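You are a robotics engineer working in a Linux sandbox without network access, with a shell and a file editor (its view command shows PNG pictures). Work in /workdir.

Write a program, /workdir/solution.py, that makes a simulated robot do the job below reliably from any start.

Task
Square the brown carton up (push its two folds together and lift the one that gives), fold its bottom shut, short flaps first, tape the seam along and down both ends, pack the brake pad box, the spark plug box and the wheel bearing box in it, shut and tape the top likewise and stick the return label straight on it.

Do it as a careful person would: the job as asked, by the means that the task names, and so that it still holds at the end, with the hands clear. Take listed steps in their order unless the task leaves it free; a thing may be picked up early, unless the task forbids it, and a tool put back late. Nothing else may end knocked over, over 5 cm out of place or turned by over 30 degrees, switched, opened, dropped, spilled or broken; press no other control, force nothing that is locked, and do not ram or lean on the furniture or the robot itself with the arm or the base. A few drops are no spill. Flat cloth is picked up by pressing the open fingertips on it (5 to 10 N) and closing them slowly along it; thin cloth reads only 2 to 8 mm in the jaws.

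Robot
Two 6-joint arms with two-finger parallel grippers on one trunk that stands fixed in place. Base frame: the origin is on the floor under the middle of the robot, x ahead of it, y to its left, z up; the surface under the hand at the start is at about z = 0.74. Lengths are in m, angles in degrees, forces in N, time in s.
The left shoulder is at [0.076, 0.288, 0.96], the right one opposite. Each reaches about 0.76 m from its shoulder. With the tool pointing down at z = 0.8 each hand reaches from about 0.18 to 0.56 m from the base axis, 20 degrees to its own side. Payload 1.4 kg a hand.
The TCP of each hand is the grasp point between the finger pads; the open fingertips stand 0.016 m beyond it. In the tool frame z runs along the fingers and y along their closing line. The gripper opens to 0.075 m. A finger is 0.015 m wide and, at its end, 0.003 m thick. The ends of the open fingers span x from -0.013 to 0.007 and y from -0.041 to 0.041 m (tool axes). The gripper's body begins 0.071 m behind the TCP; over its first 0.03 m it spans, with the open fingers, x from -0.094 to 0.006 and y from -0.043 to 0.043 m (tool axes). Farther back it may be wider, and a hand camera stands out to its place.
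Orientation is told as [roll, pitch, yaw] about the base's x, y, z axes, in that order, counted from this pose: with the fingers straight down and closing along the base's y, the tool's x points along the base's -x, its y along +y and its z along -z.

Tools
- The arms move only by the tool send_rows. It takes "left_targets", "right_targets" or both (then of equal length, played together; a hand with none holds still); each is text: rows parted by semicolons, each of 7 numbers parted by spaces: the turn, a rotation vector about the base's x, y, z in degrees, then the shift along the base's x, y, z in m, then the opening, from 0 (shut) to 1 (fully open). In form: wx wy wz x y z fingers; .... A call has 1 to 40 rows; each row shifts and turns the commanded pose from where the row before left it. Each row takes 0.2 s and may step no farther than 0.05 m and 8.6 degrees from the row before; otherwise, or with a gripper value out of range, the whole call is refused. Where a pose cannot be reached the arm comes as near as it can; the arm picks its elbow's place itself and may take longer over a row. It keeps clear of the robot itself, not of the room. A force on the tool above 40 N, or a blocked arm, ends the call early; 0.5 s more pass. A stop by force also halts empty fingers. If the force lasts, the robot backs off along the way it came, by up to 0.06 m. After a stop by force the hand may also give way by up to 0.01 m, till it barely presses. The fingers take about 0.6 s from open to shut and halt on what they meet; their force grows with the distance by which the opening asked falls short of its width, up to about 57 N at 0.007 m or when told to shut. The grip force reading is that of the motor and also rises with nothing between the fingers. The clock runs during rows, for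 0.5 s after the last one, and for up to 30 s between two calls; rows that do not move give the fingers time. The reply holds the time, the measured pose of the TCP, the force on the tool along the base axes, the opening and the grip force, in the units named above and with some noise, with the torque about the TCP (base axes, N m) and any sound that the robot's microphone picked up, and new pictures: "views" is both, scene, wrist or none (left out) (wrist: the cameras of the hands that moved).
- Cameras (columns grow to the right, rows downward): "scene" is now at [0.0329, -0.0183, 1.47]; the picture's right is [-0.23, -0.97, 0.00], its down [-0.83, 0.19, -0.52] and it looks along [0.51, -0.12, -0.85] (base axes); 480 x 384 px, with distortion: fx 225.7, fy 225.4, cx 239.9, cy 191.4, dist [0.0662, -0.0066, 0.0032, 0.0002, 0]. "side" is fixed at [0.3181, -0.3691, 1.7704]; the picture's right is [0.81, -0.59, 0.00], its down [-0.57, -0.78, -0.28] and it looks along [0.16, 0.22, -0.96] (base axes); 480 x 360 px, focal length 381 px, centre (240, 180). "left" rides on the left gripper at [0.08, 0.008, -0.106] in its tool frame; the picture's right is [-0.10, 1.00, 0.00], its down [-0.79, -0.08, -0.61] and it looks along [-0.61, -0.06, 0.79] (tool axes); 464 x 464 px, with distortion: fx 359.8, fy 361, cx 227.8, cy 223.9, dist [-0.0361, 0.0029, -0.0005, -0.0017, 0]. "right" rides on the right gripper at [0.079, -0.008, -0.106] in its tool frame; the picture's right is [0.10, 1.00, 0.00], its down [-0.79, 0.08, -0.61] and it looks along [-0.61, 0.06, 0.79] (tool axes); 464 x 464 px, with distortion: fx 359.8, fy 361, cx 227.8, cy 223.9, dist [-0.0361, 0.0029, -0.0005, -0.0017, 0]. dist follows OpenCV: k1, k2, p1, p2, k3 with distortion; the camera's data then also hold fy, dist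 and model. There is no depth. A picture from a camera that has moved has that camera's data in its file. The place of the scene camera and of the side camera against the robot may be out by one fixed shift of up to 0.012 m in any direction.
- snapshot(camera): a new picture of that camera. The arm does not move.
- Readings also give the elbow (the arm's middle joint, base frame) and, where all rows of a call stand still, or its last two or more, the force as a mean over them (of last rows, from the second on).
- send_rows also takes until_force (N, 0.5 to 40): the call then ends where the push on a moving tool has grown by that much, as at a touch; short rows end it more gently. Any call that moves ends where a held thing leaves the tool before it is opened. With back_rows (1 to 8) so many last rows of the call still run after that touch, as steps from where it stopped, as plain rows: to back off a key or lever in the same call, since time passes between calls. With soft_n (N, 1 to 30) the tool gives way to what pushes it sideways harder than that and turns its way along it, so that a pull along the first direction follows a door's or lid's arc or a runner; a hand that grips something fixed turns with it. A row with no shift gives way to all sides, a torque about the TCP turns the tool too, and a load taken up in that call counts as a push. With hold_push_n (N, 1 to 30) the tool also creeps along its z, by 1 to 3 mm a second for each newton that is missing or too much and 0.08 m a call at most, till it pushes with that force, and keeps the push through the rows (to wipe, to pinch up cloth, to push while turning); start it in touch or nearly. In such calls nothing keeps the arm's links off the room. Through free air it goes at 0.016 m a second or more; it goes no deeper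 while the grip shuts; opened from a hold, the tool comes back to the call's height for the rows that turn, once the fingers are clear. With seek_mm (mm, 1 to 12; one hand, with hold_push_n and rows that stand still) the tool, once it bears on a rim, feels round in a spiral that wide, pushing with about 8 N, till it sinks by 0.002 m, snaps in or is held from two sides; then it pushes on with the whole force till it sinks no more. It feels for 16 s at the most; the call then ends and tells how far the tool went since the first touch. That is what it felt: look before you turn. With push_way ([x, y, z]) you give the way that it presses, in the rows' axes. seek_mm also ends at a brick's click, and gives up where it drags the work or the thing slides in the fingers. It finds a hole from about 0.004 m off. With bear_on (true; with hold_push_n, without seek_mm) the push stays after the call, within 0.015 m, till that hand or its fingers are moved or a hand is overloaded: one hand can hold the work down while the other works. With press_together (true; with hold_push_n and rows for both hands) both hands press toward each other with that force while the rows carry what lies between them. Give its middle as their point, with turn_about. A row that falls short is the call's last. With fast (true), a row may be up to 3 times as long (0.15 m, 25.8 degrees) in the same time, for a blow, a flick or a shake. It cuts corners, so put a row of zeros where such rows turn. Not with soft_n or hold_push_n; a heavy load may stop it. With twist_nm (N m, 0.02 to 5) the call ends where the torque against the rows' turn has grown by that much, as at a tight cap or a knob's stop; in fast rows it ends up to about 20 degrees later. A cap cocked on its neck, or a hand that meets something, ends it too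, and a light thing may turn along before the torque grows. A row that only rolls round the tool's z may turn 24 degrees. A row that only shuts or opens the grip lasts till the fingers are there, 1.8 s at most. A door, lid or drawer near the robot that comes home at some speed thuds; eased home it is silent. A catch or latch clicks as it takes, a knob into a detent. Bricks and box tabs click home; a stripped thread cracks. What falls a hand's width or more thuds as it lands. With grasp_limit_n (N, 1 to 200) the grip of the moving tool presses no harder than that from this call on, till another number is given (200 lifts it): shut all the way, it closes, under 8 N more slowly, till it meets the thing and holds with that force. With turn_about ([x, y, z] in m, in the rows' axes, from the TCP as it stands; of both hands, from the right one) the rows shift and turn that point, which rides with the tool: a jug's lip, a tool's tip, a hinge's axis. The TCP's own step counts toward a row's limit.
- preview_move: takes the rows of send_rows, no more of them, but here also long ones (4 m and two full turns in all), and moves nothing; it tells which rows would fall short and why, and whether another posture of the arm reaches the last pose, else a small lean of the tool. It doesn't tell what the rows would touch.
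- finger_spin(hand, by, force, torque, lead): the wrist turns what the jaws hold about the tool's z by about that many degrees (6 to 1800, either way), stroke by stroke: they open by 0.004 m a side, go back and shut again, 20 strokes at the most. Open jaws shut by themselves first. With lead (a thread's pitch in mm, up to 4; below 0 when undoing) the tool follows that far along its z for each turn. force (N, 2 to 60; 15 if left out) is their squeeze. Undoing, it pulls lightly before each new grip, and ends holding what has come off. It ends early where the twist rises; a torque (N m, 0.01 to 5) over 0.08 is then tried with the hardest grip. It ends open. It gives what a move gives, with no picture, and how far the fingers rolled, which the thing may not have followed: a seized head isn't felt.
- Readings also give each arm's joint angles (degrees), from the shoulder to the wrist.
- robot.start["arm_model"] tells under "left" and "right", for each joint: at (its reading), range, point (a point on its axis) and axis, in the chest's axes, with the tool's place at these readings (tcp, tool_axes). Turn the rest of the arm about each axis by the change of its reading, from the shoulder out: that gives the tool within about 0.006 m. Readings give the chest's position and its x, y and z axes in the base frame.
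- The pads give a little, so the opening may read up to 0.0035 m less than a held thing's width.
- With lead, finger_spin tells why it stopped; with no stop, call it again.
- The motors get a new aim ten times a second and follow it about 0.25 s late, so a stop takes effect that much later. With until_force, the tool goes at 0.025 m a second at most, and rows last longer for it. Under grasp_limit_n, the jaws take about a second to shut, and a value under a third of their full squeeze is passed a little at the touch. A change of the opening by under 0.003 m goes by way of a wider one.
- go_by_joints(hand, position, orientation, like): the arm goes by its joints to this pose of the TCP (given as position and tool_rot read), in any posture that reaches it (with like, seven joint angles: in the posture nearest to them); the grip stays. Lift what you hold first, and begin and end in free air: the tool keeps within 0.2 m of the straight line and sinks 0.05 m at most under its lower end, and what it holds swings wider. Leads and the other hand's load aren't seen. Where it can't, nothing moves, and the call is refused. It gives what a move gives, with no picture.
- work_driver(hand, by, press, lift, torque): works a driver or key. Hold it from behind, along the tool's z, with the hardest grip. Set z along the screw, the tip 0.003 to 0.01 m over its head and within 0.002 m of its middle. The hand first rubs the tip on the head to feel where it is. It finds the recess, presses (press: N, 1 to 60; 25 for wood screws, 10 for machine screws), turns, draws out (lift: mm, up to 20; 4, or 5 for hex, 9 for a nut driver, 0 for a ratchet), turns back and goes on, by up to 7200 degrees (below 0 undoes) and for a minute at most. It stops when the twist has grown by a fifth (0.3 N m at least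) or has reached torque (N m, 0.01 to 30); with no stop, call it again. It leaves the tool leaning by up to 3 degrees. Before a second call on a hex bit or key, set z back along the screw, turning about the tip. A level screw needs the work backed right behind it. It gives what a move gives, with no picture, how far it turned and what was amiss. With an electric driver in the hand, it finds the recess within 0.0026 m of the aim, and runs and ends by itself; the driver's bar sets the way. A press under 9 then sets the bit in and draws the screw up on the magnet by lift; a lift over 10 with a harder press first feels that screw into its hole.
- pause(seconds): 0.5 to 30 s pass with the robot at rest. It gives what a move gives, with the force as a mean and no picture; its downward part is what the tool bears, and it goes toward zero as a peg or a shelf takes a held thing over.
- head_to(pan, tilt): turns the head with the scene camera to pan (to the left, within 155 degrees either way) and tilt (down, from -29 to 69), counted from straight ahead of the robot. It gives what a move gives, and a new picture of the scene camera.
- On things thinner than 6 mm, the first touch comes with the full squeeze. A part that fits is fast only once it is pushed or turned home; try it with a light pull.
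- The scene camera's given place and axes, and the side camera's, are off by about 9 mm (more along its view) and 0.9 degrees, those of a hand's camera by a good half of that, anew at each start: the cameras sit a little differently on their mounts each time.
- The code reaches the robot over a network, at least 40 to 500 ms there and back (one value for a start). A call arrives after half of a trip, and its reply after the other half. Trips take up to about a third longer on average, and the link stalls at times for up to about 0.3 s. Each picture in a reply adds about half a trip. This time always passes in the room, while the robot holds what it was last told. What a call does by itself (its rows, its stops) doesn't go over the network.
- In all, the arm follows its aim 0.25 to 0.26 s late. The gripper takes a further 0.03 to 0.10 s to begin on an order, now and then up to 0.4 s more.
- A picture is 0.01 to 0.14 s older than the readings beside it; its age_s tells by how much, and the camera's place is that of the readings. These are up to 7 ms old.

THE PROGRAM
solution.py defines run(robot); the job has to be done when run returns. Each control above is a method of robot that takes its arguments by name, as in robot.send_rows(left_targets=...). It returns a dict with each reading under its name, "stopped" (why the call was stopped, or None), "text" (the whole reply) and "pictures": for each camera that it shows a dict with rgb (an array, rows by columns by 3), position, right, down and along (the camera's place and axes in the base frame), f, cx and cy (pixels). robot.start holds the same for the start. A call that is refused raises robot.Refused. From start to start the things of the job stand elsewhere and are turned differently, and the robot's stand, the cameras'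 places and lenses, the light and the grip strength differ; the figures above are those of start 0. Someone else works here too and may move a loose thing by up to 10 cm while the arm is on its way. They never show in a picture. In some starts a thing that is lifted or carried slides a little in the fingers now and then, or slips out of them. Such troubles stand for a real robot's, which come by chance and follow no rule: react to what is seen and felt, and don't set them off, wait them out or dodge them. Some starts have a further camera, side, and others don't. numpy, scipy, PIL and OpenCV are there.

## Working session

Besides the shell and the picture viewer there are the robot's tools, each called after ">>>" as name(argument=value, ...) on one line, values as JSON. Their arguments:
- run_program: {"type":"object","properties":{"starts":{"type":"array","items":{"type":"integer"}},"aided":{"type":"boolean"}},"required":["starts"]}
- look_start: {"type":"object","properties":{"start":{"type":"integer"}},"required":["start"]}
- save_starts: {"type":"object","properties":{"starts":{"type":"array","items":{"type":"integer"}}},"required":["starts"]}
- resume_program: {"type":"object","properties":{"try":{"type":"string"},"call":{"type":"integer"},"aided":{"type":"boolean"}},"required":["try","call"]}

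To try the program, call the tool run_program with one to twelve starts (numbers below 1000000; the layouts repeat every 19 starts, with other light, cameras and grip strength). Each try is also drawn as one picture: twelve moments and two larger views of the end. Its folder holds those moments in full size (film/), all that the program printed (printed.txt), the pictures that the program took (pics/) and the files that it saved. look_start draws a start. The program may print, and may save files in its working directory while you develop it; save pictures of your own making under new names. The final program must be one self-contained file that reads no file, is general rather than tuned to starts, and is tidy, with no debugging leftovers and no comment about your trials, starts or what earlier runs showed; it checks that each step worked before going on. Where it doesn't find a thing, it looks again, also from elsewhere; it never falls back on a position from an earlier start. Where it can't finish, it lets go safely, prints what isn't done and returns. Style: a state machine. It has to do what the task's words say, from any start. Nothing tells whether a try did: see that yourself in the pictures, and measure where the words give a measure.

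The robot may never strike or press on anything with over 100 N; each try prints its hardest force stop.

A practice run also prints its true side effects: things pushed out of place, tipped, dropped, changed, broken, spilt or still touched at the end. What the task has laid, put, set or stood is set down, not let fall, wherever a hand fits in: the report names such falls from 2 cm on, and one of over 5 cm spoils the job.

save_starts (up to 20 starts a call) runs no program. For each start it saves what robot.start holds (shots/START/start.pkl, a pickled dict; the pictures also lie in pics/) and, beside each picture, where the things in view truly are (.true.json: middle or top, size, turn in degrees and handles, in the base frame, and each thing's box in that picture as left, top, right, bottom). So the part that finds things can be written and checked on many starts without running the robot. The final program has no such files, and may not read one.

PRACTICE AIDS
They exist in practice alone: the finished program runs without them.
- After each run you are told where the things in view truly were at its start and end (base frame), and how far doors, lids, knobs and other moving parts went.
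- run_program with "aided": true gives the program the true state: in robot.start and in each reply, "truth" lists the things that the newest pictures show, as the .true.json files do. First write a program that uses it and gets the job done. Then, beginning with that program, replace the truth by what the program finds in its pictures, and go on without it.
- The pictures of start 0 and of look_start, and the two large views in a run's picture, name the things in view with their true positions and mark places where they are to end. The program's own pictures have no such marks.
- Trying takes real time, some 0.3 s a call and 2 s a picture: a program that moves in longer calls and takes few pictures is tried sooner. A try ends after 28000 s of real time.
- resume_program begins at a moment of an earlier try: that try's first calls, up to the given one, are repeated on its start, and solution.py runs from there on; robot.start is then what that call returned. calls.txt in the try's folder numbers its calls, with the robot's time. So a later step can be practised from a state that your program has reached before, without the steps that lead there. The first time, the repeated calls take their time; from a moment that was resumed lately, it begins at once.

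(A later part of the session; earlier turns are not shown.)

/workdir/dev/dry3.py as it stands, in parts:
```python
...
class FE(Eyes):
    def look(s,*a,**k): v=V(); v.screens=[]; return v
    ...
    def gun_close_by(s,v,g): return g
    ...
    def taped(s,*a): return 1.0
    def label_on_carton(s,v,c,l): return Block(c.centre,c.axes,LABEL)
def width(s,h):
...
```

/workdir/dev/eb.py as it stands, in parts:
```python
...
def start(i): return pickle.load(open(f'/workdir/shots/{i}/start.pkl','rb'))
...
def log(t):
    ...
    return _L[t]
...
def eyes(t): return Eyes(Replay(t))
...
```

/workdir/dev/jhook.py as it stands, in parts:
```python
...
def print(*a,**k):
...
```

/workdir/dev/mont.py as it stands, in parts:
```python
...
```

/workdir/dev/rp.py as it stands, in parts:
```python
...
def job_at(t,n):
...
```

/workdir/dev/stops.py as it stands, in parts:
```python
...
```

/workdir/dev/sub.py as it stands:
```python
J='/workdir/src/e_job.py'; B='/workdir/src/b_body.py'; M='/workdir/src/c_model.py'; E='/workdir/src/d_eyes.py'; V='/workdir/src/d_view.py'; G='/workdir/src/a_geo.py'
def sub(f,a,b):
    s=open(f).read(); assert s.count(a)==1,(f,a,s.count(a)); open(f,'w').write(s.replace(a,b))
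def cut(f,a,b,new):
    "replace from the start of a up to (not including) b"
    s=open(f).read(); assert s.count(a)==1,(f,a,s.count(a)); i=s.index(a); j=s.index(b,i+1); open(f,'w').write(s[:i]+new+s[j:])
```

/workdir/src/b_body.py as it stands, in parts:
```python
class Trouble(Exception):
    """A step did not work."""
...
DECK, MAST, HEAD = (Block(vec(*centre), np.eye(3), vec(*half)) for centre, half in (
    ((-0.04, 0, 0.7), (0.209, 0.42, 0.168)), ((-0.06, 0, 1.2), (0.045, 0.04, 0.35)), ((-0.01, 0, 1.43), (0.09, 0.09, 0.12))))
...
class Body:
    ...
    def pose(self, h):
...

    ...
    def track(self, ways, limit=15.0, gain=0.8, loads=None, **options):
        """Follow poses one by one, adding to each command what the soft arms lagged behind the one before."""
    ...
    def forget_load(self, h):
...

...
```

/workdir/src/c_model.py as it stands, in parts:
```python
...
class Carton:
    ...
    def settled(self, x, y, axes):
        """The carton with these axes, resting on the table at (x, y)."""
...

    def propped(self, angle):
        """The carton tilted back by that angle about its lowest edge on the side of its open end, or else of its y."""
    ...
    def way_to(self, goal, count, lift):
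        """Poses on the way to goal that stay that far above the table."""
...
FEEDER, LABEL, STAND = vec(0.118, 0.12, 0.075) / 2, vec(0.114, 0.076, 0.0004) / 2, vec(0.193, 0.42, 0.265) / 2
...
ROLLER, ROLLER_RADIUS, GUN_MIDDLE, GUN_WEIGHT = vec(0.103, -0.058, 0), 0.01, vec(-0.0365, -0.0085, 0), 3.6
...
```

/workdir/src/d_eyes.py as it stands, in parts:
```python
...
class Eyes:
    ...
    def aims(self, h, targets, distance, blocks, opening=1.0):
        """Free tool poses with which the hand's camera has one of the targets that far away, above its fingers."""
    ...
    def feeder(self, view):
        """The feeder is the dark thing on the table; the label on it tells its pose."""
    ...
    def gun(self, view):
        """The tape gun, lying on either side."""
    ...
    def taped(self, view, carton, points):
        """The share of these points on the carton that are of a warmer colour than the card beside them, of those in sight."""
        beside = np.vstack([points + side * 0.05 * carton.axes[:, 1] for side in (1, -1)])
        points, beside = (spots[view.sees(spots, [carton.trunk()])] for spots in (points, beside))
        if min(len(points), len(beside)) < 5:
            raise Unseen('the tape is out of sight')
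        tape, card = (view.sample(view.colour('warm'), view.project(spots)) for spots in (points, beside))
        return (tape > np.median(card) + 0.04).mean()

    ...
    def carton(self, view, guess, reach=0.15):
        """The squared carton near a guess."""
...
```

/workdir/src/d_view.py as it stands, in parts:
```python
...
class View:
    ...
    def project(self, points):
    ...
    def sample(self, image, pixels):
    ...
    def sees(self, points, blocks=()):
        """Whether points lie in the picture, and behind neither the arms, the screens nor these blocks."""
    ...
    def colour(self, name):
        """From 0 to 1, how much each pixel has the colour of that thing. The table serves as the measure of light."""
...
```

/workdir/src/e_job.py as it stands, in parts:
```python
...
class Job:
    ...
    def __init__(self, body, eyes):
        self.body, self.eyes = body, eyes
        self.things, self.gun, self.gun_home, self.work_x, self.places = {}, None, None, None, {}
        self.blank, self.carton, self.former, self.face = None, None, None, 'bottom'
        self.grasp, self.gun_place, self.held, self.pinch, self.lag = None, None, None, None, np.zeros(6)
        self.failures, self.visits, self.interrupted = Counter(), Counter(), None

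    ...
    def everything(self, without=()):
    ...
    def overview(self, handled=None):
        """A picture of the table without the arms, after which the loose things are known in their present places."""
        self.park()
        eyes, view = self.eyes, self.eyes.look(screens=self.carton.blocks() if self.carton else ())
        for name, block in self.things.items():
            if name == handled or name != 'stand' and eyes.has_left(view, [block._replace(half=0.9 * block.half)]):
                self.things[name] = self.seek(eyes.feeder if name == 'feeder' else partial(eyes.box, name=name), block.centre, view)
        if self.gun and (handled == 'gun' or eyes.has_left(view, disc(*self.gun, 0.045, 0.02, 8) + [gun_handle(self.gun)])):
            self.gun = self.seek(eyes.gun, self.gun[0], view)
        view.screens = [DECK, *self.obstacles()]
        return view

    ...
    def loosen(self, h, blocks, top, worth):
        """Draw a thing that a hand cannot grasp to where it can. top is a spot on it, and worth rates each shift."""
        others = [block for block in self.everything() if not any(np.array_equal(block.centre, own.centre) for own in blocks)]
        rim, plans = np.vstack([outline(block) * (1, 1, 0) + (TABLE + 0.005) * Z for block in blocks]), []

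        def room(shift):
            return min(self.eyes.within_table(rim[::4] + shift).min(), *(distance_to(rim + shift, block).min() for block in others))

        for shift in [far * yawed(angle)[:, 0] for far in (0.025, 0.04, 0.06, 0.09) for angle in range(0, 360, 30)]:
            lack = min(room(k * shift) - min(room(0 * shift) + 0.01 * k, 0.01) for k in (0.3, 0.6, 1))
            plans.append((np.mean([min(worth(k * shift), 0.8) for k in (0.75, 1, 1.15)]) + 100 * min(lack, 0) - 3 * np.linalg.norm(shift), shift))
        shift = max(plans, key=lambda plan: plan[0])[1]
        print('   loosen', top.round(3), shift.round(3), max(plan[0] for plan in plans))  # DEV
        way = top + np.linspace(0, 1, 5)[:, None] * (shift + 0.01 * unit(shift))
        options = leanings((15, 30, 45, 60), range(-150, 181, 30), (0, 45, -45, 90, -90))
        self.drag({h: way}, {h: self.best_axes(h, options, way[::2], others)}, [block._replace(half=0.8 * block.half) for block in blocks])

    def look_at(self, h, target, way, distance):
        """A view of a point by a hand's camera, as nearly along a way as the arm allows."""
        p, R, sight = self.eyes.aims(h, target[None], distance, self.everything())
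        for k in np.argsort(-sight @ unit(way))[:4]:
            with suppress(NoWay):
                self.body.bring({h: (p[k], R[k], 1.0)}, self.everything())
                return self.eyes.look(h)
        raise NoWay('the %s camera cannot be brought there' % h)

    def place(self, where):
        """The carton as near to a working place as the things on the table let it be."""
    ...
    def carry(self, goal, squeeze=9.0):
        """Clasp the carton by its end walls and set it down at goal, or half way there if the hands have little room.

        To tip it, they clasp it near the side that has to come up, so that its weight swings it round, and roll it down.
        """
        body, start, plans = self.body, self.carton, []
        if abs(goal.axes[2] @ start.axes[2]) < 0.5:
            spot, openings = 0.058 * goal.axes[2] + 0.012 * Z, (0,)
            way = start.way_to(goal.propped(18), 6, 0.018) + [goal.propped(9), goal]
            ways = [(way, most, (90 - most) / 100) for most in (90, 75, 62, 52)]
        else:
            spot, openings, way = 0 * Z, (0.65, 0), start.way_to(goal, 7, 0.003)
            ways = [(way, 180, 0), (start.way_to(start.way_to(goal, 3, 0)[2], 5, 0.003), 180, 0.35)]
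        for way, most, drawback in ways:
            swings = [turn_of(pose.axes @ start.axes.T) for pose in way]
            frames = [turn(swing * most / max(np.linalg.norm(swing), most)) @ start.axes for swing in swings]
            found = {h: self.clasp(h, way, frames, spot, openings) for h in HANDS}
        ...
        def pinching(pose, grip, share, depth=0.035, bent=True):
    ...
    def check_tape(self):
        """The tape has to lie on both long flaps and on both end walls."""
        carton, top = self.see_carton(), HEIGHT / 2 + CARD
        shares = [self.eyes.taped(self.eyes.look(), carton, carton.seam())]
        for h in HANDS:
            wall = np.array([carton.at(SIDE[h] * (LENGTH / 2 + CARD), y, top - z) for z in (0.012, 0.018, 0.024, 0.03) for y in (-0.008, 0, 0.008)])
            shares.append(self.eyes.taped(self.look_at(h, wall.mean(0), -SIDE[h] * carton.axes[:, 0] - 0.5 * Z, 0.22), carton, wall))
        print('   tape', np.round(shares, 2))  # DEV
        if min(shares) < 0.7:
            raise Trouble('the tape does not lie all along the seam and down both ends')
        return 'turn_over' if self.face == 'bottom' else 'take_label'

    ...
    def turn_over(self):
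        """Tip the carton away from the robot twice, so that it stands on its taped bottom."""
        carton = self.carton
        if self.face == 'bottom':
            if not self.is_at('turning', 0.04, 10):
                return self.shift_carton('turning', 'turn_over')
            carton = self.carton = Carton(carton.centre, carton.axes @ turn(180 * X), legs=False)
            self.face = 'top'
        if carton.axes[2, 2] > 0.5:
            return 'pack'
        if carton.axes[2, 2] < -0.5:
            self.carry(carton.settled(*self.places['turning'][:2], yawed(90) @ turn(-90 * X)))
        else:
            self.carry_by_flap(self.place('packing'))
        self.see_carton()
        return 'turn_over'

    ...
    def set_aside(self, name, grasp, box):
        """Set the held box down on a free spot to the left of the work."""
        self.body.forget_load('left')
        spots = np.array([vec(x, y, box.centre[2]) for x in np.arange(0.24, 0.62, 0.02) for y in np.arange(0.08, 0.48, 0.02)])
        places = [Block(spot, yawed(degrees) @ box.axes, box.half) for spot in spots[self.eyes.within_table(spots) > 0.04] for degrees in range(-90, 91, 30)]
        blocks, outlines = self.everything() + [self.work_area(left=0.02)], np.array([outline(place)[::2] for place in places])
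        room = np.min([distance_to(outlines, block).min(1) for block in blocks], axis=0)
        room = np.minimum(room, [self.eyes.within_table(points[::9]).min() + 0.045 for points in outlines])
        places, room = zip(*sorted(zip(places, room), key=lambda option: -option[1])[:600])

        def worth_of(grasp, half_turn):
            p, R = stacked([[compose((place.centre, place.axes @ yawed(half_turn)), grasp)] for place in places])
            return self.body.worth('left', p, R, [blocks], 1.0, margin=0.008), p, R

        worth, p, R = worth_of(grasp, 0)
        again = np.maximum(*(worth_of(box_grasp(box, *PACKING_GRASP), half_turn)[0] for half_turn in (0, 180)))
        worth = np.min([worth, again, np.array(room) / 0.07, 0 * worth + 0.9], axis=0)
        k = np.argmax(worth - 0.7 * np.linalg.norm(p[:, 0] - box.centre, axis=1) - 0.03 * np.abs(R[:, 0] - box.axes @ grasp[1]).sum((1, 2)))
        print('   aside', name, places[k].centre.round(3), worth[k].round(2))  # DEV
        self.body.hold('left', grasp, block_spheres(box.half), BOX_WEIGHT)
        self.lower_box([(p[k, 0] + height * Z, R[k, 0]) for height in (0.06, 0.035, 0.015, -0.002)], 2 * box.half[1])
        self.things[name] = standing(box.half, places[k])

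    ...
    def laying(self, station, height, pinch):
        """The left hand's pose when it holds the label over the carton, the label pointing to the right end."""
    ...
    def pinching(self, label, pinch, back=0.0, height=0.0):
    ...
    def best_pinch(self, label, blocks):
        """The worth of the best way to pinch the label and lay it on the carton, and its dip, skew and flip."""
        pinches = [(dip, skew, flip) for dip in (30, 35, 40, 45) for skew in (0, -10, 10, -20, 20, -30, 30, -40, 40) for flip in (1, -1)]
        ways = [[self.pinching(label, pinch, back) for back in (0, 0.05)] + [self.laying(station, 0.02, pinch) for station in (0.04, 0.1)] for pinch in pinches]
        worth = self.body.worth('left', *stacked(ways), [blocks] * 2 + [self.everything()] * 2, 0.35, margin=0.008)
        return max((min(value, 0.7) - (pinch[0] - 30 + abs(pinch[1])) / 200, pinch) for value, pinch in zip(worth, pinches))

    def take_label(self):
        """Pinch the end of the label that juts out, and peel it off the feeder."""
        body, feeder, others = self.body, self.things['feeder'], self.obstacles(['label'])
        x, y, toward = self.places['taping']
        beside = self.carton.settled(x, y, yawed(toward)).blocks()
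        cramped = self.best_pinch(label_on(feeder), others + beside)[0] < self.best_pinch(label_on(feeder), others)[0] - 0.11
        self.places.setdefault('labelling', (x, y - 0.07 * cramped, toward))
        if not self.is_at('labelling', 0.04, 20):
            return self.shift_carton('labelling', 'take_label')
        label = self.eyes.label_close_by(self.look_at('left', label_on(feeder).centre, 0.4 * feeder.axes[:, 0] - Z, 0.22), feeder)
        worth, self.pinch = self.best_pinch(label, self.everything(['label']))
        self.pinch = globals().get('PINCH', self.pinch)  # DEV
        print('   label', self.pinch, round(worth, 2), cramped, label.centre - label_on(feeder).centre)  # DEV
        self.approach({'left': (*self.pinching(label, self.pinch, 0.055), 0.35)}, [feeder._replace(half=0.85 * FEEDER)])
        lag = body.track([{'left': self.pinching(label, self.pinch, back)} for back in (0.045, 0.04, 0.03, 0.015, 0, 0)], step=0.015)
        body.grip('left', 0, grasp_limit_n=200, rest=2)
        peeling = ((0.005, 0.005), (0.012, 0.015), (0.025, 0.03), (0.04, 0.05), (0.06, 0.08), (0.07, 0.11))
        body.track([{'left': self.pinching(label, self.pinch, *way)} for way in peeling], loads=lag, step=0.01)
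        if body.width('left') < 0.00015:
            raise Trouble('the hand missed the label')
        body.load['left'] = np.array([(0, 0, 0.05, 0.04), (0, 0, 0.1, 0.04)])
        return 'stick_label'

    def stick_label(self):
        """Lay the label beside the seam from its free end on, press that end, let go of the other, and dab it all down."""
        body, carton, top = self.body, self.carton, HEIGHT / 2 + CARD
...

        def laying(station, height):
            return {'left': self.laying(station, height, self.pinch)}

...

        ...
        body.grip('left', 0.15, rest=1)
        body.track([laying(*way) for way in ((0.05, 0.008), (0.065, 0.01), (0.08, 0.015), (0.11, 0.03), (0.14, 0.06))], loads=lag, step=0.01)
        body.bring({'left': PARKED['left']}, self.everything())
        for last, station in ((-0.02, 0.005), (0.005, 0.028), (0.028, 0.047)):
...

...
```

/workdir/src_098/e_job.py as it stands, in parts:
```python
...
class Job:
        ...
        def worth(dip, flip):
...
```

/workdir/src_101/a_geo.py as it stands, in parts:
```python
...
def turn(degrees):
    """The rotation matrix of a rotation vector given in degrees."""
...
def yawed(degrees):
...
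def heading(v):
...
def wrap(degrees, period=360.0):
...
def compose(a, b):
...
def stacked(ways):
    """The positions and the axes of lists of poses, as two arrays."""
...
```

```bash
cd /workdir && python3 - <<'EOF'
exec(open('/workdir/dev/sub.py').read())
sub(J,"for far in (0.025, 0.04, 0.06, 0.09) for","for far in (0.025, 0.04, 0.06, 0.09, 0.12, 0.15) for")
sub(J,"for k in (0.3, 0.6, 1))\n","for k in (0.2, 0.4, 0.6, 0.8, 1))\n")
sub(J,"way = top + np.linspace(0, 1, 5)[:, None] * (shift","way = top + np.linspace(0, 1, 5 if np.linalg.norm(shift) < 0.1 else 9)[:, None] * (shift")
sub(J,"""            p, R = stacked([[compose((place.centre, place.axes @ yawed(half_turn)), grasp)] for place in places])
            return self.body.worth('left', p, R, [blocks], 1.0, margin=0.008), p, R
""","""            p, R = stacked([[compose((place.centre + height * Z, place.axes @ yawed(half_turn)), grasp) for height in (0, 0.07)] for place in places])
            return self.body.worth('left', p, R, [[block._replace(half=block.half + 0.012) for block in blocks + [DECK]]] * 2, 1.0, margin=0.008), p, R
""")
# tipping
sub(J,"""            spot, openings = 0.058 * goal.axes[2] + 0.012 * Z, (0,)
            way = start.way_to(goal.propped(18), 6, 0.018) + [goal.propped(9), goal]""","""            spot, openings = 0.05 * goal.axes[2] - 0.018 * Z, (0,)
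            way = start.way_to(goal.propped(24), 6, 0.014) + [goal.propped(16), goal.propped(8), goal]""")
sub(J,"""        if carton.axes[2, 2] < -0.5:
            self.carry(carton.settled(*self.places['turning'][:2], yawed(90) @ turn(-90 * X)))
""","""        lying = carton.settled(*self.places['turning'][:2], yawed(90) @ turn(-90 * X))
        if carton.axes[2, 2] < -0.5 or carton.centre[0] < 0.335:
            self.carry(lying)
""")
# looks
sub(J,"""    def look_at(self, h, target, way, distance):
        \"\"\"A view of a point by a hand's camera, as nearly along a way as the arm allows.\"\"\"
        p, R, sight = self.eyes.aims(h, target[None], distance, self.everything())
""","""    def look_at(self, h, target, way, *distances):
        \"\"\"A view of a point by a hand's camera from one of these distances, as nearly along a way as the arm allows.\"\"\"
        p, R, sight = map(np.concatenate, zip(*(self.eyes.aims(h, target[None], distance, self.everything()) for distance in distances)))
""")
sub(J,"- 0.5 * Z, 0.22), carton, wall))","- 0.5 * Z, 0.22, 0.26, 0.3), carton, wall))")
sub(E,"np.median(card) + 0.04","np.median(card) + 0.03")
# label
sub(J,"self.blank, self.carton, self.former, self.face = None, None, None, 'bottom'","self.blank, self.carton, self.former, self.face, self.steady = None, None, None, 'bottom', {'stand'}")
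sub(J,"name != 'stand' and eyes.has_left","name not in self.steady and eyes.has_left")
sub(J,"""        worth, self.pinch = self.best_pinch(label, self.everything(['label']))
        self.pinch = globals().get('PINCH', self.pinch)  # DEV
        print('   label', self.pinch,""","""        worth, pinch = self.best_pinch(label, self.everything(['label']))
        pinch = globals().get('PINCH', pinch)  # DEV
        print('   label', pinch,""")
sub(J,"self.pinching(label, self.pinch, 0.055)","self.pinching(label, pinch, 0.055)")
sub(J,"self.pinching(label, self.pinch, back)","self.pinching(label, pinch, back)")
sub(J,"""        peeling = ((0.005""","""        self.pinch, self.steady = pinch, {'stand', 'feeder'}
        peeling = ((0.005""")
sub(J,"""self.pinching(label, self.pinch, *way)} for way in peeling], loads=lag, step=0.01)
        if body.width('left') < 0.00015:
            raise Trouble('the hand missed the label')
""","""self.pinching(label, pinch, *way)} for way in peeling], loads=lag, step=0.01)
""")
sub(J,"""        body.forget_load('left')
        lowering =""","""        body.forget_load('left')
        if self.eyes.has_label(self.eyes.look(), self.things['feeder']):
            self.pinch = None
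            raise Trouble('the hand missed the label')
        lowering =""")
sub(J,"""        body.track([laying(*way) for way in ((0.05, 0.008), (0.065, 0.01), (0.08, 0.015), (0.11, 0.03), (0.14, 0.06))], loads=lag, step=0.01)
""","""        leaving, self.pinch = [laying(*way) for way in ((0.05, 0.008), (0.065, 0.01), (0.08, 0.015), (0.11, 0.03), (0.14, 0.06))], None
        body.track(leaving, loads=lag, step=0.01)
""")
sub(E,"""    def label_on_carton(""","""    def has_label(self, view, feeder):
        \"\"\"Whether the feeder is seen to carry a label.\"\"\"
        points = feeder.centre + np.array([(x, y, FEEDER[2]) for x in np.linspace(-0.04, 0.02, 7) for y in np.linspace(-0.025, 0.025, 6)]) @ feeder.axes.T
        points = points[view.sees(points)]
        return len(points) > 10 and view.sample(view.colour('white'), view.project(points)).mean() > 0.5

    def label_on_carton(""")
EOF
tail -32 src/e_job.py; for s in 47; do grep -v "^  *c[0-9]" runs/102_start$s/dev.txt | grep -B6 -A3 "missed" | cut -c1-150; done; for s in 43 48; do grep -v "^  *c[0-9]" runs/102_start$s/dev.txt | grep -B4 -A1 "moved in" | cut -c1-150; done; python3 dev/stops.py 102_start49 | head
```

```text
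        if self.held and body.width('left') < 0.02:
            self.things[self.held[0]], self.held = self.held[2], None
            body.forget_load('left')
        body.follow({h: body.pose(h) for h in HANDS}, step=0.015)
        for h, holding in zip(HANDS, (self.held, self.grasp)):
            if not holding and body.opening[h] < 0.1 and body.width(h) > 0.0002:
                body.grip(h, 0.8, grasp_limit_n=200)
            body.back_out(h, self.everything())
        if self.grasp:
            self.put_gun(self.gun_place)
        if self.held:
            self.set_aside(*self.held)
        self.park()

    def recover(self):
        self.withdraw()
        if self.interrupted not in ('survey', 'stand_up', 'check_standing'):
            self.see_carton() if self.carton else self.see_blank()
        return RETRIES.get(self.interrupted, self.interrupted)

    def give_up(self):
        with suppress(Trouble):
            self.withdraw()
        print('Not done: everything from the step "%s" on, at the %s of the carton.' % (self.interrupted, self.face))
        return 'done'


def run(robot):
    body = Body(robot)
    job, state = Job(body, Eyes(body)), 'survey'
    while state != 'done':
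        state = job.step(state)
   clasp [np.float64(0.18), np.float64(1.05)] [(array([-0.84, -0.  , -0.54]), 0.65), (array([ 0.75, -0.  , -0.66]), 0.65)]
   K 436 [ 408 -176] 98 [91 91 75 64] | true [ 498 -153] -81 rw 90 rtf 87 btf 52
   clasp [np.float64(0.8)] [(array([-0.84, -0.  , -0.54]), 0.65), (array([ 0.57, -0.71, -0.41]), 0)]
   K 448 [ 412 -191] 131 [91 91 70 53] | true [ 483 -124] -49 btf 52 bw 90 rtf 87
   rest [ 0.45 -0.62  0.77] 34.99999999999999 0.69
   close tape gun 0.59 0.006
Trouble in take_gun: the hand missed the handle of the tape gun ['take_gun:1935', 'move_gun:1911', 'pick_gun:1885'].
## 457 recover
## 461 take_gun
   rest [ 0.45 -0.62  0.77] 34.99999999999999 0.69
   close tape gun 0.68 0.004
Trouble in take_gun: the hand missed the handle of the tape gun ['take_gun:1935', 'move_gun:1911', 'pick_gun:1885'].
## 470 recover
## 475 take_gun
   rest [ 0.45 -0.62  0.77] 34.99999999999999 0.69
   in hand [ 0.0003  0.0034  0.0034  1.0738 -0.111 ] 0.58
   close tape gun 0.91 0.001
## 525 tape
   in hand [-0.0129  0.0008 -0.0017  3.004   3.0216] 0.3
Trouble in tape: the tape gun has moved in the hand ['tape:1983', 'check_grasp:1891', 'gun_in_hand:1236'].
## 530 recover
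   K 502 [ 414 -197] 129 [92 92 66 54] | true [ 475 -140] -52 btf 53 bw 92 rtf 89
   close tape gun 0.98 0.001
## 512 tape
   in hand [ 0.0034 -0.0014  0.0012  0.2342 -1.7275] 0.19
Trouble in tape: the tape gun has moved in the hand ['tape:1983', 'check_grasp:1891', 'gun_in_hand:1236'].
## 517 recover
```

```bash
cd /workdir && ls runs/102_start47/c4[4-8]*; cat > /tmp/t.py <<'EOF'
exec(open('/workdir/dev/rp.py').read())
import inspect
L=log('102_start47')
for n in range(448,478):
    r=L[n]['r']; T={x['name']:x for x in r.get('truth') or []}
    print(n,L[n]['name'],r['right_position'],r['right_opening'],r['right_ft_force'],T.get('red tape gun',{}).get('centre') if L[n]['name']=='snapshot' else '',T.get('red tape gun',{}).get('yaw') if L[n]['name']=='snapshot' else '')
EOF
python3 /tmp/t.py; python3 dev/mont.py 3 1 runs/102_start47/c45[01]_right.png runs/102_start47/c46[34]_right.png runs/102_start47/c449_scene.png runs/102_start43/c530_right.png runs/102_start48/c517_right.png runs/102_start43/c69[2-6]_right.png
```

```text
runs/102_start47/c448_scene.png
runs/102_start47/c449_scene.png
runs/102_start47/c451_right.png
runs/102_start47/c461_scene.png
runs/102_start47/c462_scene.png
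runs/102_start47/c464_right.png
runs/102_start47/c475_scene.png
runs/102_start47/c476_scene.png
runs/102_start47/c478_right.png
runs/102_start47/c487_right.png
448 snapshot [0.1878, -0.5594, 1.0277] 0.0 [1.5, -1.5, 0.4] [0.452, -0.655, 0.769] 38.0
449 snapshot [0.1878, -0.5594, 1.0277] 0.0 [1.5, -1.5, 0.4] [0.452, -0.655, 0.769] 38.0
450 send_rows [0.4181, -0.7332, 0.856] 0.0558 [-2.0, 1.6, -0.4]  
451 snapshot [0.4181, -0.7332, 0.856] 0.0558 [-2.0, 1.6, -0.4] [0.452, -0.655, 0.769] 38.0
452 send_rows [0.4499, -0.6906, 0.8156] 0.0559 [-3.1, 2.1, 3.2]  
453 send_rows [0.4517, -0.6915, 0.82] 0.0558 [-4.8, 3.1, 2.4]  
454 send_rows [0.4501, -0.6899, 0.8157] 0.0554 [-9.4, 7.5, 6.7]  
455 send_rows [0.4468, -0.6868, 0.8126] 0.0556 [-0.9, -2.1, 11.6]  
456 send_rows [0.4438, -0.6846, 0.8111] 0.0556 [-4.3, -1.2, 18.8]  
457 send_rows [0.436, -0.6702, 0.808] 0.0002 [-2.3, -1.8, 21.4]  
458 send_rows [0.4389, -0.6743, 0.8199] 0.0002 [-0.9, 1.9, 0.4]  
459 send_rows [0.4391, -0.6743, 0.8199] 0.0002 [-2.0, 1.3, 0.7]  
460 send_rows [0.1859, -0.5571, 1.0283] 0.0002 [-0.5, 0.0, 1.3]  
461 snapshot [0.1859, -0.5571, 1.0283] 0.0002 [-0.5, 0.0, 1.3] [0.459, -0.655, 0.769] 39.0
462 snapshot [0.1859, -0.5571, 1.0283] 0.0002 [-0.5, 0.0, 1.3] [0.459, -0.655, 0.769] 39.0
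463 send_rows [0.4101, -0.7143, 0.8461] 0.0557 [-2.7, 3.7, -1.5]  
464 snapshot [0.4101, -0.7143, 0.8461] 0.0557 [-2.7, 3.7, -1.5] [0.459, -0.655, 0.769] 39.0
465 send_rows [0.4539, -0.6964, 0.8271] 0.0557 [-4.6, 4.7, -2.2]  
466 send_rows [0.449, -0.6915, 0.8153] 0.0559 [2.7, -2.9, 2.7]  
467 send_rows [0.451, -0.6921, 0.8126] 0.0558 [-8.4, 8.6, 8.4]  
468 send_rows [0.4356, -0.6755, 0.7991] 0.0558 [2.3, -4.6, 13.3]  
469 send_rows [0.4375, -0.6785, 0.8057] 0.0558 [-0.5, -3.5, 19.8]  
470 send_rows [0.4328, -0.6744, 0.8047] 0.0 [-1.9, -1.8, 19.6]  
471 send_rows [0.4338, -0.6756, 0.8107] 0.0 [-3.1, 2.0, -0.2]  
472 send_rows [0.4281, -0.678, 0.9604] 0.0 [-1.3, 0.8, -1.7]  
473 send_rows [0.4288, -0.6786, 0.962] 0.0 [-0.3, 0.0, -0.6]  
474 send_rows [0.1852, -0.5558, 1.0272] 0.0 [1.6, -0.8, 1.5]  
475 snapshot [0.1852, -0.5558, 1.0272] 0.0 [1.6, -0.8, 1.5] [0.464, -0.651, 0.769] 43.0
476 snapshot [0.1852, -0.5558, 1.0272] 0.0 [1.6, -0.8, 1.5] [0.464, -0.651, 0.769] 43.0
477 send_rows [0.4215, -0.7168, 0.8521] 0.056 [-2.1, 3.6, -1.9]  
(1440, 928)
```

View /workdir/v/a.png

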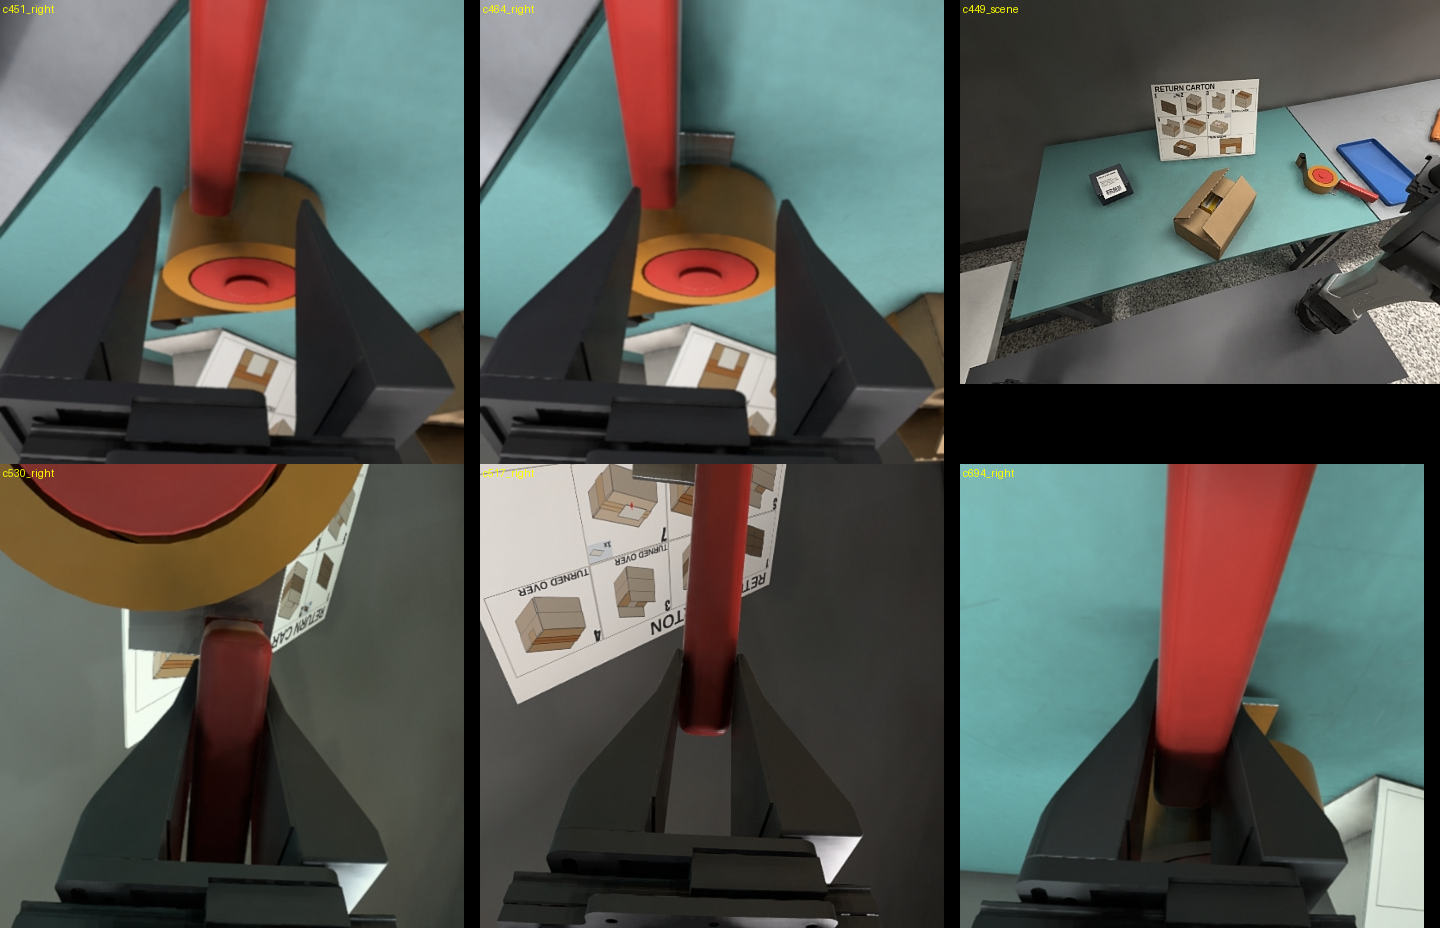

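```bash
cd /workdir && grep -n "def draw\|def save\|def picture\|def tru" -A7 dev/eb.py | head -50; cat > /tmp/t.py <<'EOF'
exec(open('/workdir/dev/rp.py').read())
import glob
for d in sorted(glob.glob('/workdir/runs/10[12]_*')):
    t=d.split('/')[-1]; L=log(t)
    for n in sorted(L):
        if 'right' in L[n]['pics'] and abs(L[n]['r']['right_opening']-0.056)<0.003 and n>45:
            try: J,E=job_at(t,n)
            except Exception: continue
            T={x['name']:x for x in L[n]['r'].get('truth') or []}.get('red tape gun')
            ns=[k for k in L if k<n and 'scene' in L[k]['pics']][-1]
            try: g0=E.gun(look(E,ns,'scene'))
            except Exception as e: print(t,n,'noscene'); continue
            v=look(E,n,'right'); import io,contextlib
            f=io.StringIO()
            try:
                with contextlib.redirect_stdout(f): g=E.gun_close_by(v,g0)
            except Unseen: g=g0
            e=lambda g:'%s %.0f'%(((g[1].T@(g[0]+g[1]@GUN_MIDDLE-T['centre']))*1e3).round().astype(int),wrap(heading(g[1][:,0])-T['yaw']))
            if T: print(t,n,'fwd' if (E.body.pose('right')[1][:,0]@g0[1][:,0])<0 else 'bwd','scene',e(g0),'close',e(g),f.getvalue().split()[-2:])
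EOF
python3 /tmp/t.py
```

```text
4:def truth0(i):
5-    D={}
6-    for f in glob.glob(f'/workdir/shots/{i}/pics/*.true.json'):
7-        T=json.load(open(f)); D.update({t['name']:t for t in (T if isinstance(T,list) else T.get('things',T))})
8-    return D
9-_L={}
10-def rd(t): return glob.glob(f'/workdir/runs/{t}*')[0]
11-def log(t):
--
14:def picture(t,n,c): return dict(log(t)[n]['pics'][c],rgb=cv2.imread(rd(t)+'/c%03d_%s.png'%(n,c))[:,:,::-1].copy())
15:def tru(t,n): return {x['name']:x for x in log(t)[n]['r'].get('truth') or []}
16:def save(ims,cols=9,name='a'):
17-    h=max(m.shape[0] for m in ims); w=max(m.shape[1] for m in ims); cols=min(cols,len(ims)); W=np.zeros((h*((len(ims)+cols-1)//cols),w*cols,3),np.uint8)
18-    for i,m in enumerate(ims): W[i//cols*h:i//cols*h+m.shape[0],i%cols*w:i%cols*w+m.shape[1]]=np.clip(m if m.ndim==3 else m[...,None],0,255)
19-    cv2.imwrite(f'/workdir/v/{name}.png',W[:,:,::-1])
20:def draw(v,blocks,k=1,crop=None,image=None):
21-    im=cv2.resize(np.clip(v.rgb if image is None else np.dstack([image*255]*3),0,255).astype(np.uint8),None,fx=k,fy=k,interpolation=cv2.INTER_CUBIC)
22-    for bl in blocks:
23-        c=v.contour(bl)
24-        for u,r in zip(c.pixel,c.rim): cv2.circle(im,tuple(np.round(((u+.5)*k-.5)*16).astype(int)),16,(255,0,0) if r else (0,0,255),-1,shift=4)
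25-    if crop is not None:
26-        u=np.clip((v.project(crop[0])*k).astype(int)-crop[1]//2,0,np.array(im.shape[1::-1])-crop[1]); im=im[u[1]:u[1]+crop[1],u[0]:u[0]+crop[1]]
27-    return im
101_start19 218 fwd scene [-21  -7   0] -1 close [ -9 -10   1] -1 ['0.94', '0.002']
101_start19 234 bwd scene [-21   4   0] -0 close [-20   2   3] -1 ['0.94', '0.005']
101_start19 538 fwd scene [-21   4   0] -1 close [-13   2   1] -1 ['0.94', '0.002']
101_start19 554 bwd scene [-21   4   0] -1 close [-19   4   2] -2 ['0.9', '0.005']
101_start19 682 fwd scene [-22   4   0] -0 close [-12   2  -1] -1 ['0.96', '-0.001']
101_start20 46 fwd scene [-15   3   0] -0 close [-13  -2  -1] -0 ['0.98', '-0.003']
101_start20 174 bwd scene [-12  12   0] 0 close [-17   5   0] -1 ['0.9', '-0.0']
101_start20 444 bwd scene [-12  11   0] 1 close [-16   5   0] -0 ['0.93', '-0.0']
101_start20 458 bwd scene [-13  11   0] 0 close [-17   4   0] -1 ['0.9', '-0.001']
101_start20 586 fwd scene [-12  12   0] 1 close [-14   5  -1] -1 ['1.0', '-0.002']
101_start22 176 fwd scene [8 9 0] 1 close [12  4  0] 0 ['0.98', '-0.0']
101_start22 192 bwd scene [11  3  0] 2 close [11 -1  1] 0 ['1.0', '0.002']
101_start24 46 fwd scene [-12   9   0] -3 close [-6  3 -2] -1 ['0.98', '-0.004']
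101_start25 47 fwd scene [-12   1   0] -2 close [-7 -6  0] -1 ['1.0', '0.001']
101_start25 174 bwd scene [-10   8   0] 0 close [-12   3   0] -1 ['0.96', '-0.0']
101_start25 238 bwd scene [-11   9   0] 0 close [-13   2   0] -1 ['0.91', '-0.0']
101_start25 252 bwd scene [-11   9   0] -0 close [-14   3   0] -1 ['0.91', '0.001']
101_start25 267 bwd scene [-10   9   0] -0 close [-13   4   0] -1 ['0.92', '-0.0']
101_start25 313 fwd scene [-10   9   0] -1 close [-10   2   0] -1 ['0.98', '0.0']
101_start25 329 bwd scene [-10   9   0] 1 close [-13   5   0] -1 ['0.91', '-0.0']
101_start26 52 fwd scene [ 4 15  0] 0 close [12 10 -2] 2 ['0.99', '-0.003']
101_start26 250 bwd scene [14  4  0] 2 close [16  1  1] 1 ['0.98', '0.002']
101_start26 520 bwd scene [14  6  0] 1 close [16  1  1] 1 ['0.98', '0.003']
101_start26 649 fwd scene [15  6  0] 0 close [21 -4 -1] 1 ['0.97', '-0.001']
101_start26 665 fwd scene [ 5 15  0] -0 close [11 10 -2] 1 ['1.0', '-0.003']
101_start26 681 fwd scene [ 5 15  0] 0 close [11 10 -2] 2 ['0.93', '-0.003']
101_start26 697 fwd scene [ 5 15  0] -0 close [11  8 -2] 1 ['0.94', '-0.003']
101_start26 713 fwd scene [ 4 14  0] -0 close [11  9 -2] 1 ['0.93', '-0.003']
101_start26 729 fwd scene [ 5 15  0] -1 close [11 10 -2] 1 ['0.96', '-0.003']
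101_start26 745 fwd scene [ 4 15  0] -0 close [11  9 -2] 1 ['0.95', '-0.004']
101_start27 46 fwd scene [ 9 25  0] 2 close [15 21 -2] 3 ['0.97', '-0.004']
101_start27 171 bwd scene [26  3  0] 2 close [30  1  1] 2 ['0.99', '0.003']
101_start27 241 bwd scene [27  3  0] 2 close [31  1  2] 2 ['0.99', '0.003']
101_start28 46 fwd scene [-21   4   0] -2 close [-26  -3  -3] -2 ['1.0', '-0.006']
101_start28 184 bwd scene [-23  14   0] -1 close [-28   7  -2] -2 ['0.94', '-0.004']
101_start35 46 fwd scene [-5  1  0] -1 close [-7 -2  0] -1 ['0.99', '-0.001']
101_start37 47 fwd scene [ 8 11  0] 0 close [20  9 -1] 2 ['0.96', '-0.001']
102_start40 179 fwd scene [9 8 0] 0 close [21  8  0] 1 ['0.94', '0.001']
102_start40 195 bwd scene [10 -1  0] 1 close [14 -2  4] -0 ['0.99', '0.007']
102_start40 500 bwd scene [11 -1  0] 1 close [15 -3  4] 1 ['0.99', '0.008']
102_start43 46 fwd scene [-10   6   0] -1 close [-8  2 -1] -1 ['1.0', '-0.002']
102_start43 221 bwd scene [-5 10  0] 1 close [-7  3  1] 0 ['0.9', '0.002']
102_start43 502 fwd scene [-5 10  0] 1 close [-2  4  0] -1 ['0.95', '0.001']
102_start43 518 bwd scene [-5 10  0] 1 close [-7  6  1] -0 ['0.91', '0.001']
102_start43 543 fwd scene [-4 11  0] 1 close [-5  7 -1] -0 ['0.95', '-0.002']
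102_start43 559 bwd scene [-5 10  0] 1 close [-8  3  1] 0 ['0.91', '0.002']
102_start43 685 fwd scene [-4 11  0] 1 close [-4  5  0] -1 ['0.95', '-0.001']
102_start46 47 fwd scene [ 7 23  0] 0 close [16 20 -3] 3 ['0.97', '-0.005']
102_start47 46 fwd scene [-17   1   0] -1 close [-24  -6  -4] -2 ['0.98', '-0.007']
102_start47 169 bwd scene [-20  11   0] -1 close [-30   5  -3] -2 ['0.92', '-0.007']
102_start47 451 fwd scene [-20  11   0] -0 close [ 13 -23   3] 2 ['0.59', '0.006']
102_start47 464 fwd scene [-20  12   0] -1 close [  0 -18   2] 5 ['0.68', '0.004']
102_start47 478 fwd scene [-20  13   0] -1 close [  1 -20   3] 3 ['0.54', '0.006']
102_start47 494 bwd scene [-22   4   0] -0 close [-30  -5  -3] -2 ['0.9', '-0.007']
102_start47 623 fwd scene [-22   4   0] -1 close [-31  -6  -4] -1 ['0.94', '-0.008']
102_start48 199 fwd scene [-3  6  0] -2 close [7 6 0] 1 ['1.0', '-0.0']
102_start48 215 bwd scene [3 5 0] -0 close [9 0 1] 1 ['0.96', '0.001']
102_start48 505 bwd scene [1 7 0] -4 close [10 -1  0] 0 ['0.98', '0.001']
102_start48 530 bwd scene [3 4 0] 1 close [9 0 0] 0 ['1.0', '-0.001']
102_start48 657 fwd scene [3 5 0] 1 close [12  1  0] 1 ['1.0', '-0.001']
102_start49 46 fwd scene [2 1 0] 1 close [ 2  1 -1] 2 ['0.95', '-0.003']
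102_start49 226 bwd scene [2 1 0] -1 close [-1  3  1] -0 ['0.88', '0.002']
102_start49 314 bwd scene [1 0 0] -0 close [-2  3  1] 0 ['0.88', '0.002']
102_start49 401 bwd scene [2 0 0] -1 close [-1  4  1] -1 ['0.87', '0.002']
102_start51 235 fwd scene [-1  7  0] -2 close [ 3  1 -1] -0 ['0.99', '-0.001']
102_start51 251 bwd scene [1 5 0] -0 close [0 4 2] 1 ['0.9', '0.003']
102_start51 341 fwd scene [2 6 0] 0 close [6 4 0] 0 ['0.96', '0.001']
102_start51 357 bwd scene [2 6 0] -0 close [0 4 1] 0 ['0.92', '0.003']
102_start51 447 bwd scene [2 5 0] -1 close [1 4 2] -0 ['0.91', '0.003']
102_start51 537 fwd scene [2 5 0] -0 close [5 3 0] -0 ['0.94', '0.001']
102_start51 553 bwd scene [1 6 0] -0 close [0 4 1] 1 ['0.93', '0.003']
102_start51 644 bwd scene [1 5 0] -1 close [0 4 2] 0 ['0.94', '0.003']
102_start52 46 fwd scene [-6 -8  0] -1 close [ -9 -12   0] -2 ['0.99', '-0.001']
102_start52 185 bwd scene [-12  -3   0] -0 close [-16   0   0] -1 ['0.93', '-0.0']
102_start52 498 fwd scene [-12  -3   0] -1 close [-15  -2   0] -1 ['1.0', '-0.0']
102_start52 514 bwd scene [-12  -3   0] -0 close [-16   0   0] -1 ['0.92', '0.0']
102_start52 643 fwd scene [-12  -3   0] -0 close [-15  -2   0] -1 ['0.97', '-0.001']
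102_start53 256 fwd scene [-16   5   0] -2 close [-14  -6   0] -1 ['0.98', '-0.0']
102_start53 272 bwd scene [-11  10   0] 1 close [-16   5   0] -2 ['1.0', '-0.0']
102_start54 46 fwd scene [-6  9  0] -0 close [-5  2 -1] 0 ['1.0', '-0.002']
102_start54 324 bwd scene [ 0 11  0] 1 close [-2  5 -2] 1 ['0.93', '-0.004']
102_start55 177 fwd scene [4 7 0] 0 close [ 6  4 -1] 0 ['0.99', '-0.003']
102_start55 193 bwd scene [ 7 -1  0] 1 close [4 2 0] 1 ['0.88', '0.0']
102_start55 209 bwd scene [ 6 -1  0] -0 close [4 2 0] -0 ['0.98', '0.0']
102_start55 295 fwd scene [ 6 -2  0] 0 close [ 8  1 -1] 0 ['0.96', '-0.002']
102_start55 311 fwd scene [ 6 -2  0] 1 close [ 8  2 -1] 1 ['0.95', '-0.002']
102_start55 327 bwd scene [ 6 -1  0] 1 close [4 3 0] 1 ['0.99', '0.001']
102_start55 415 fwd scene [ 6 -1  0] 1 close [ 9  2 -1] 1 ['1.0', '-0.002']
102_start55 431 fwd scene [ 7 -1  0] 0 close [ 8  2 -1] 1 ['0.95', '-0.002']
102_start55 447 bwd scene [ 6 -1  0] 0 close [4 2 0] 0 ['0.98', '0.0']
102_start55 536 bwd scene [ 6 -2  0] -0 close [4 1 0] -0 ['0.98', '0.001']
102_start55 624 fwd scene [ 6 -2  0] 0 close [ 9  1 -1] -0 ['0.94', '-0.002']
102_start55 640 bwd scene [ 6 -1  0] 1 close [4 3 0] 0 ['0.92', '0.0']
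```

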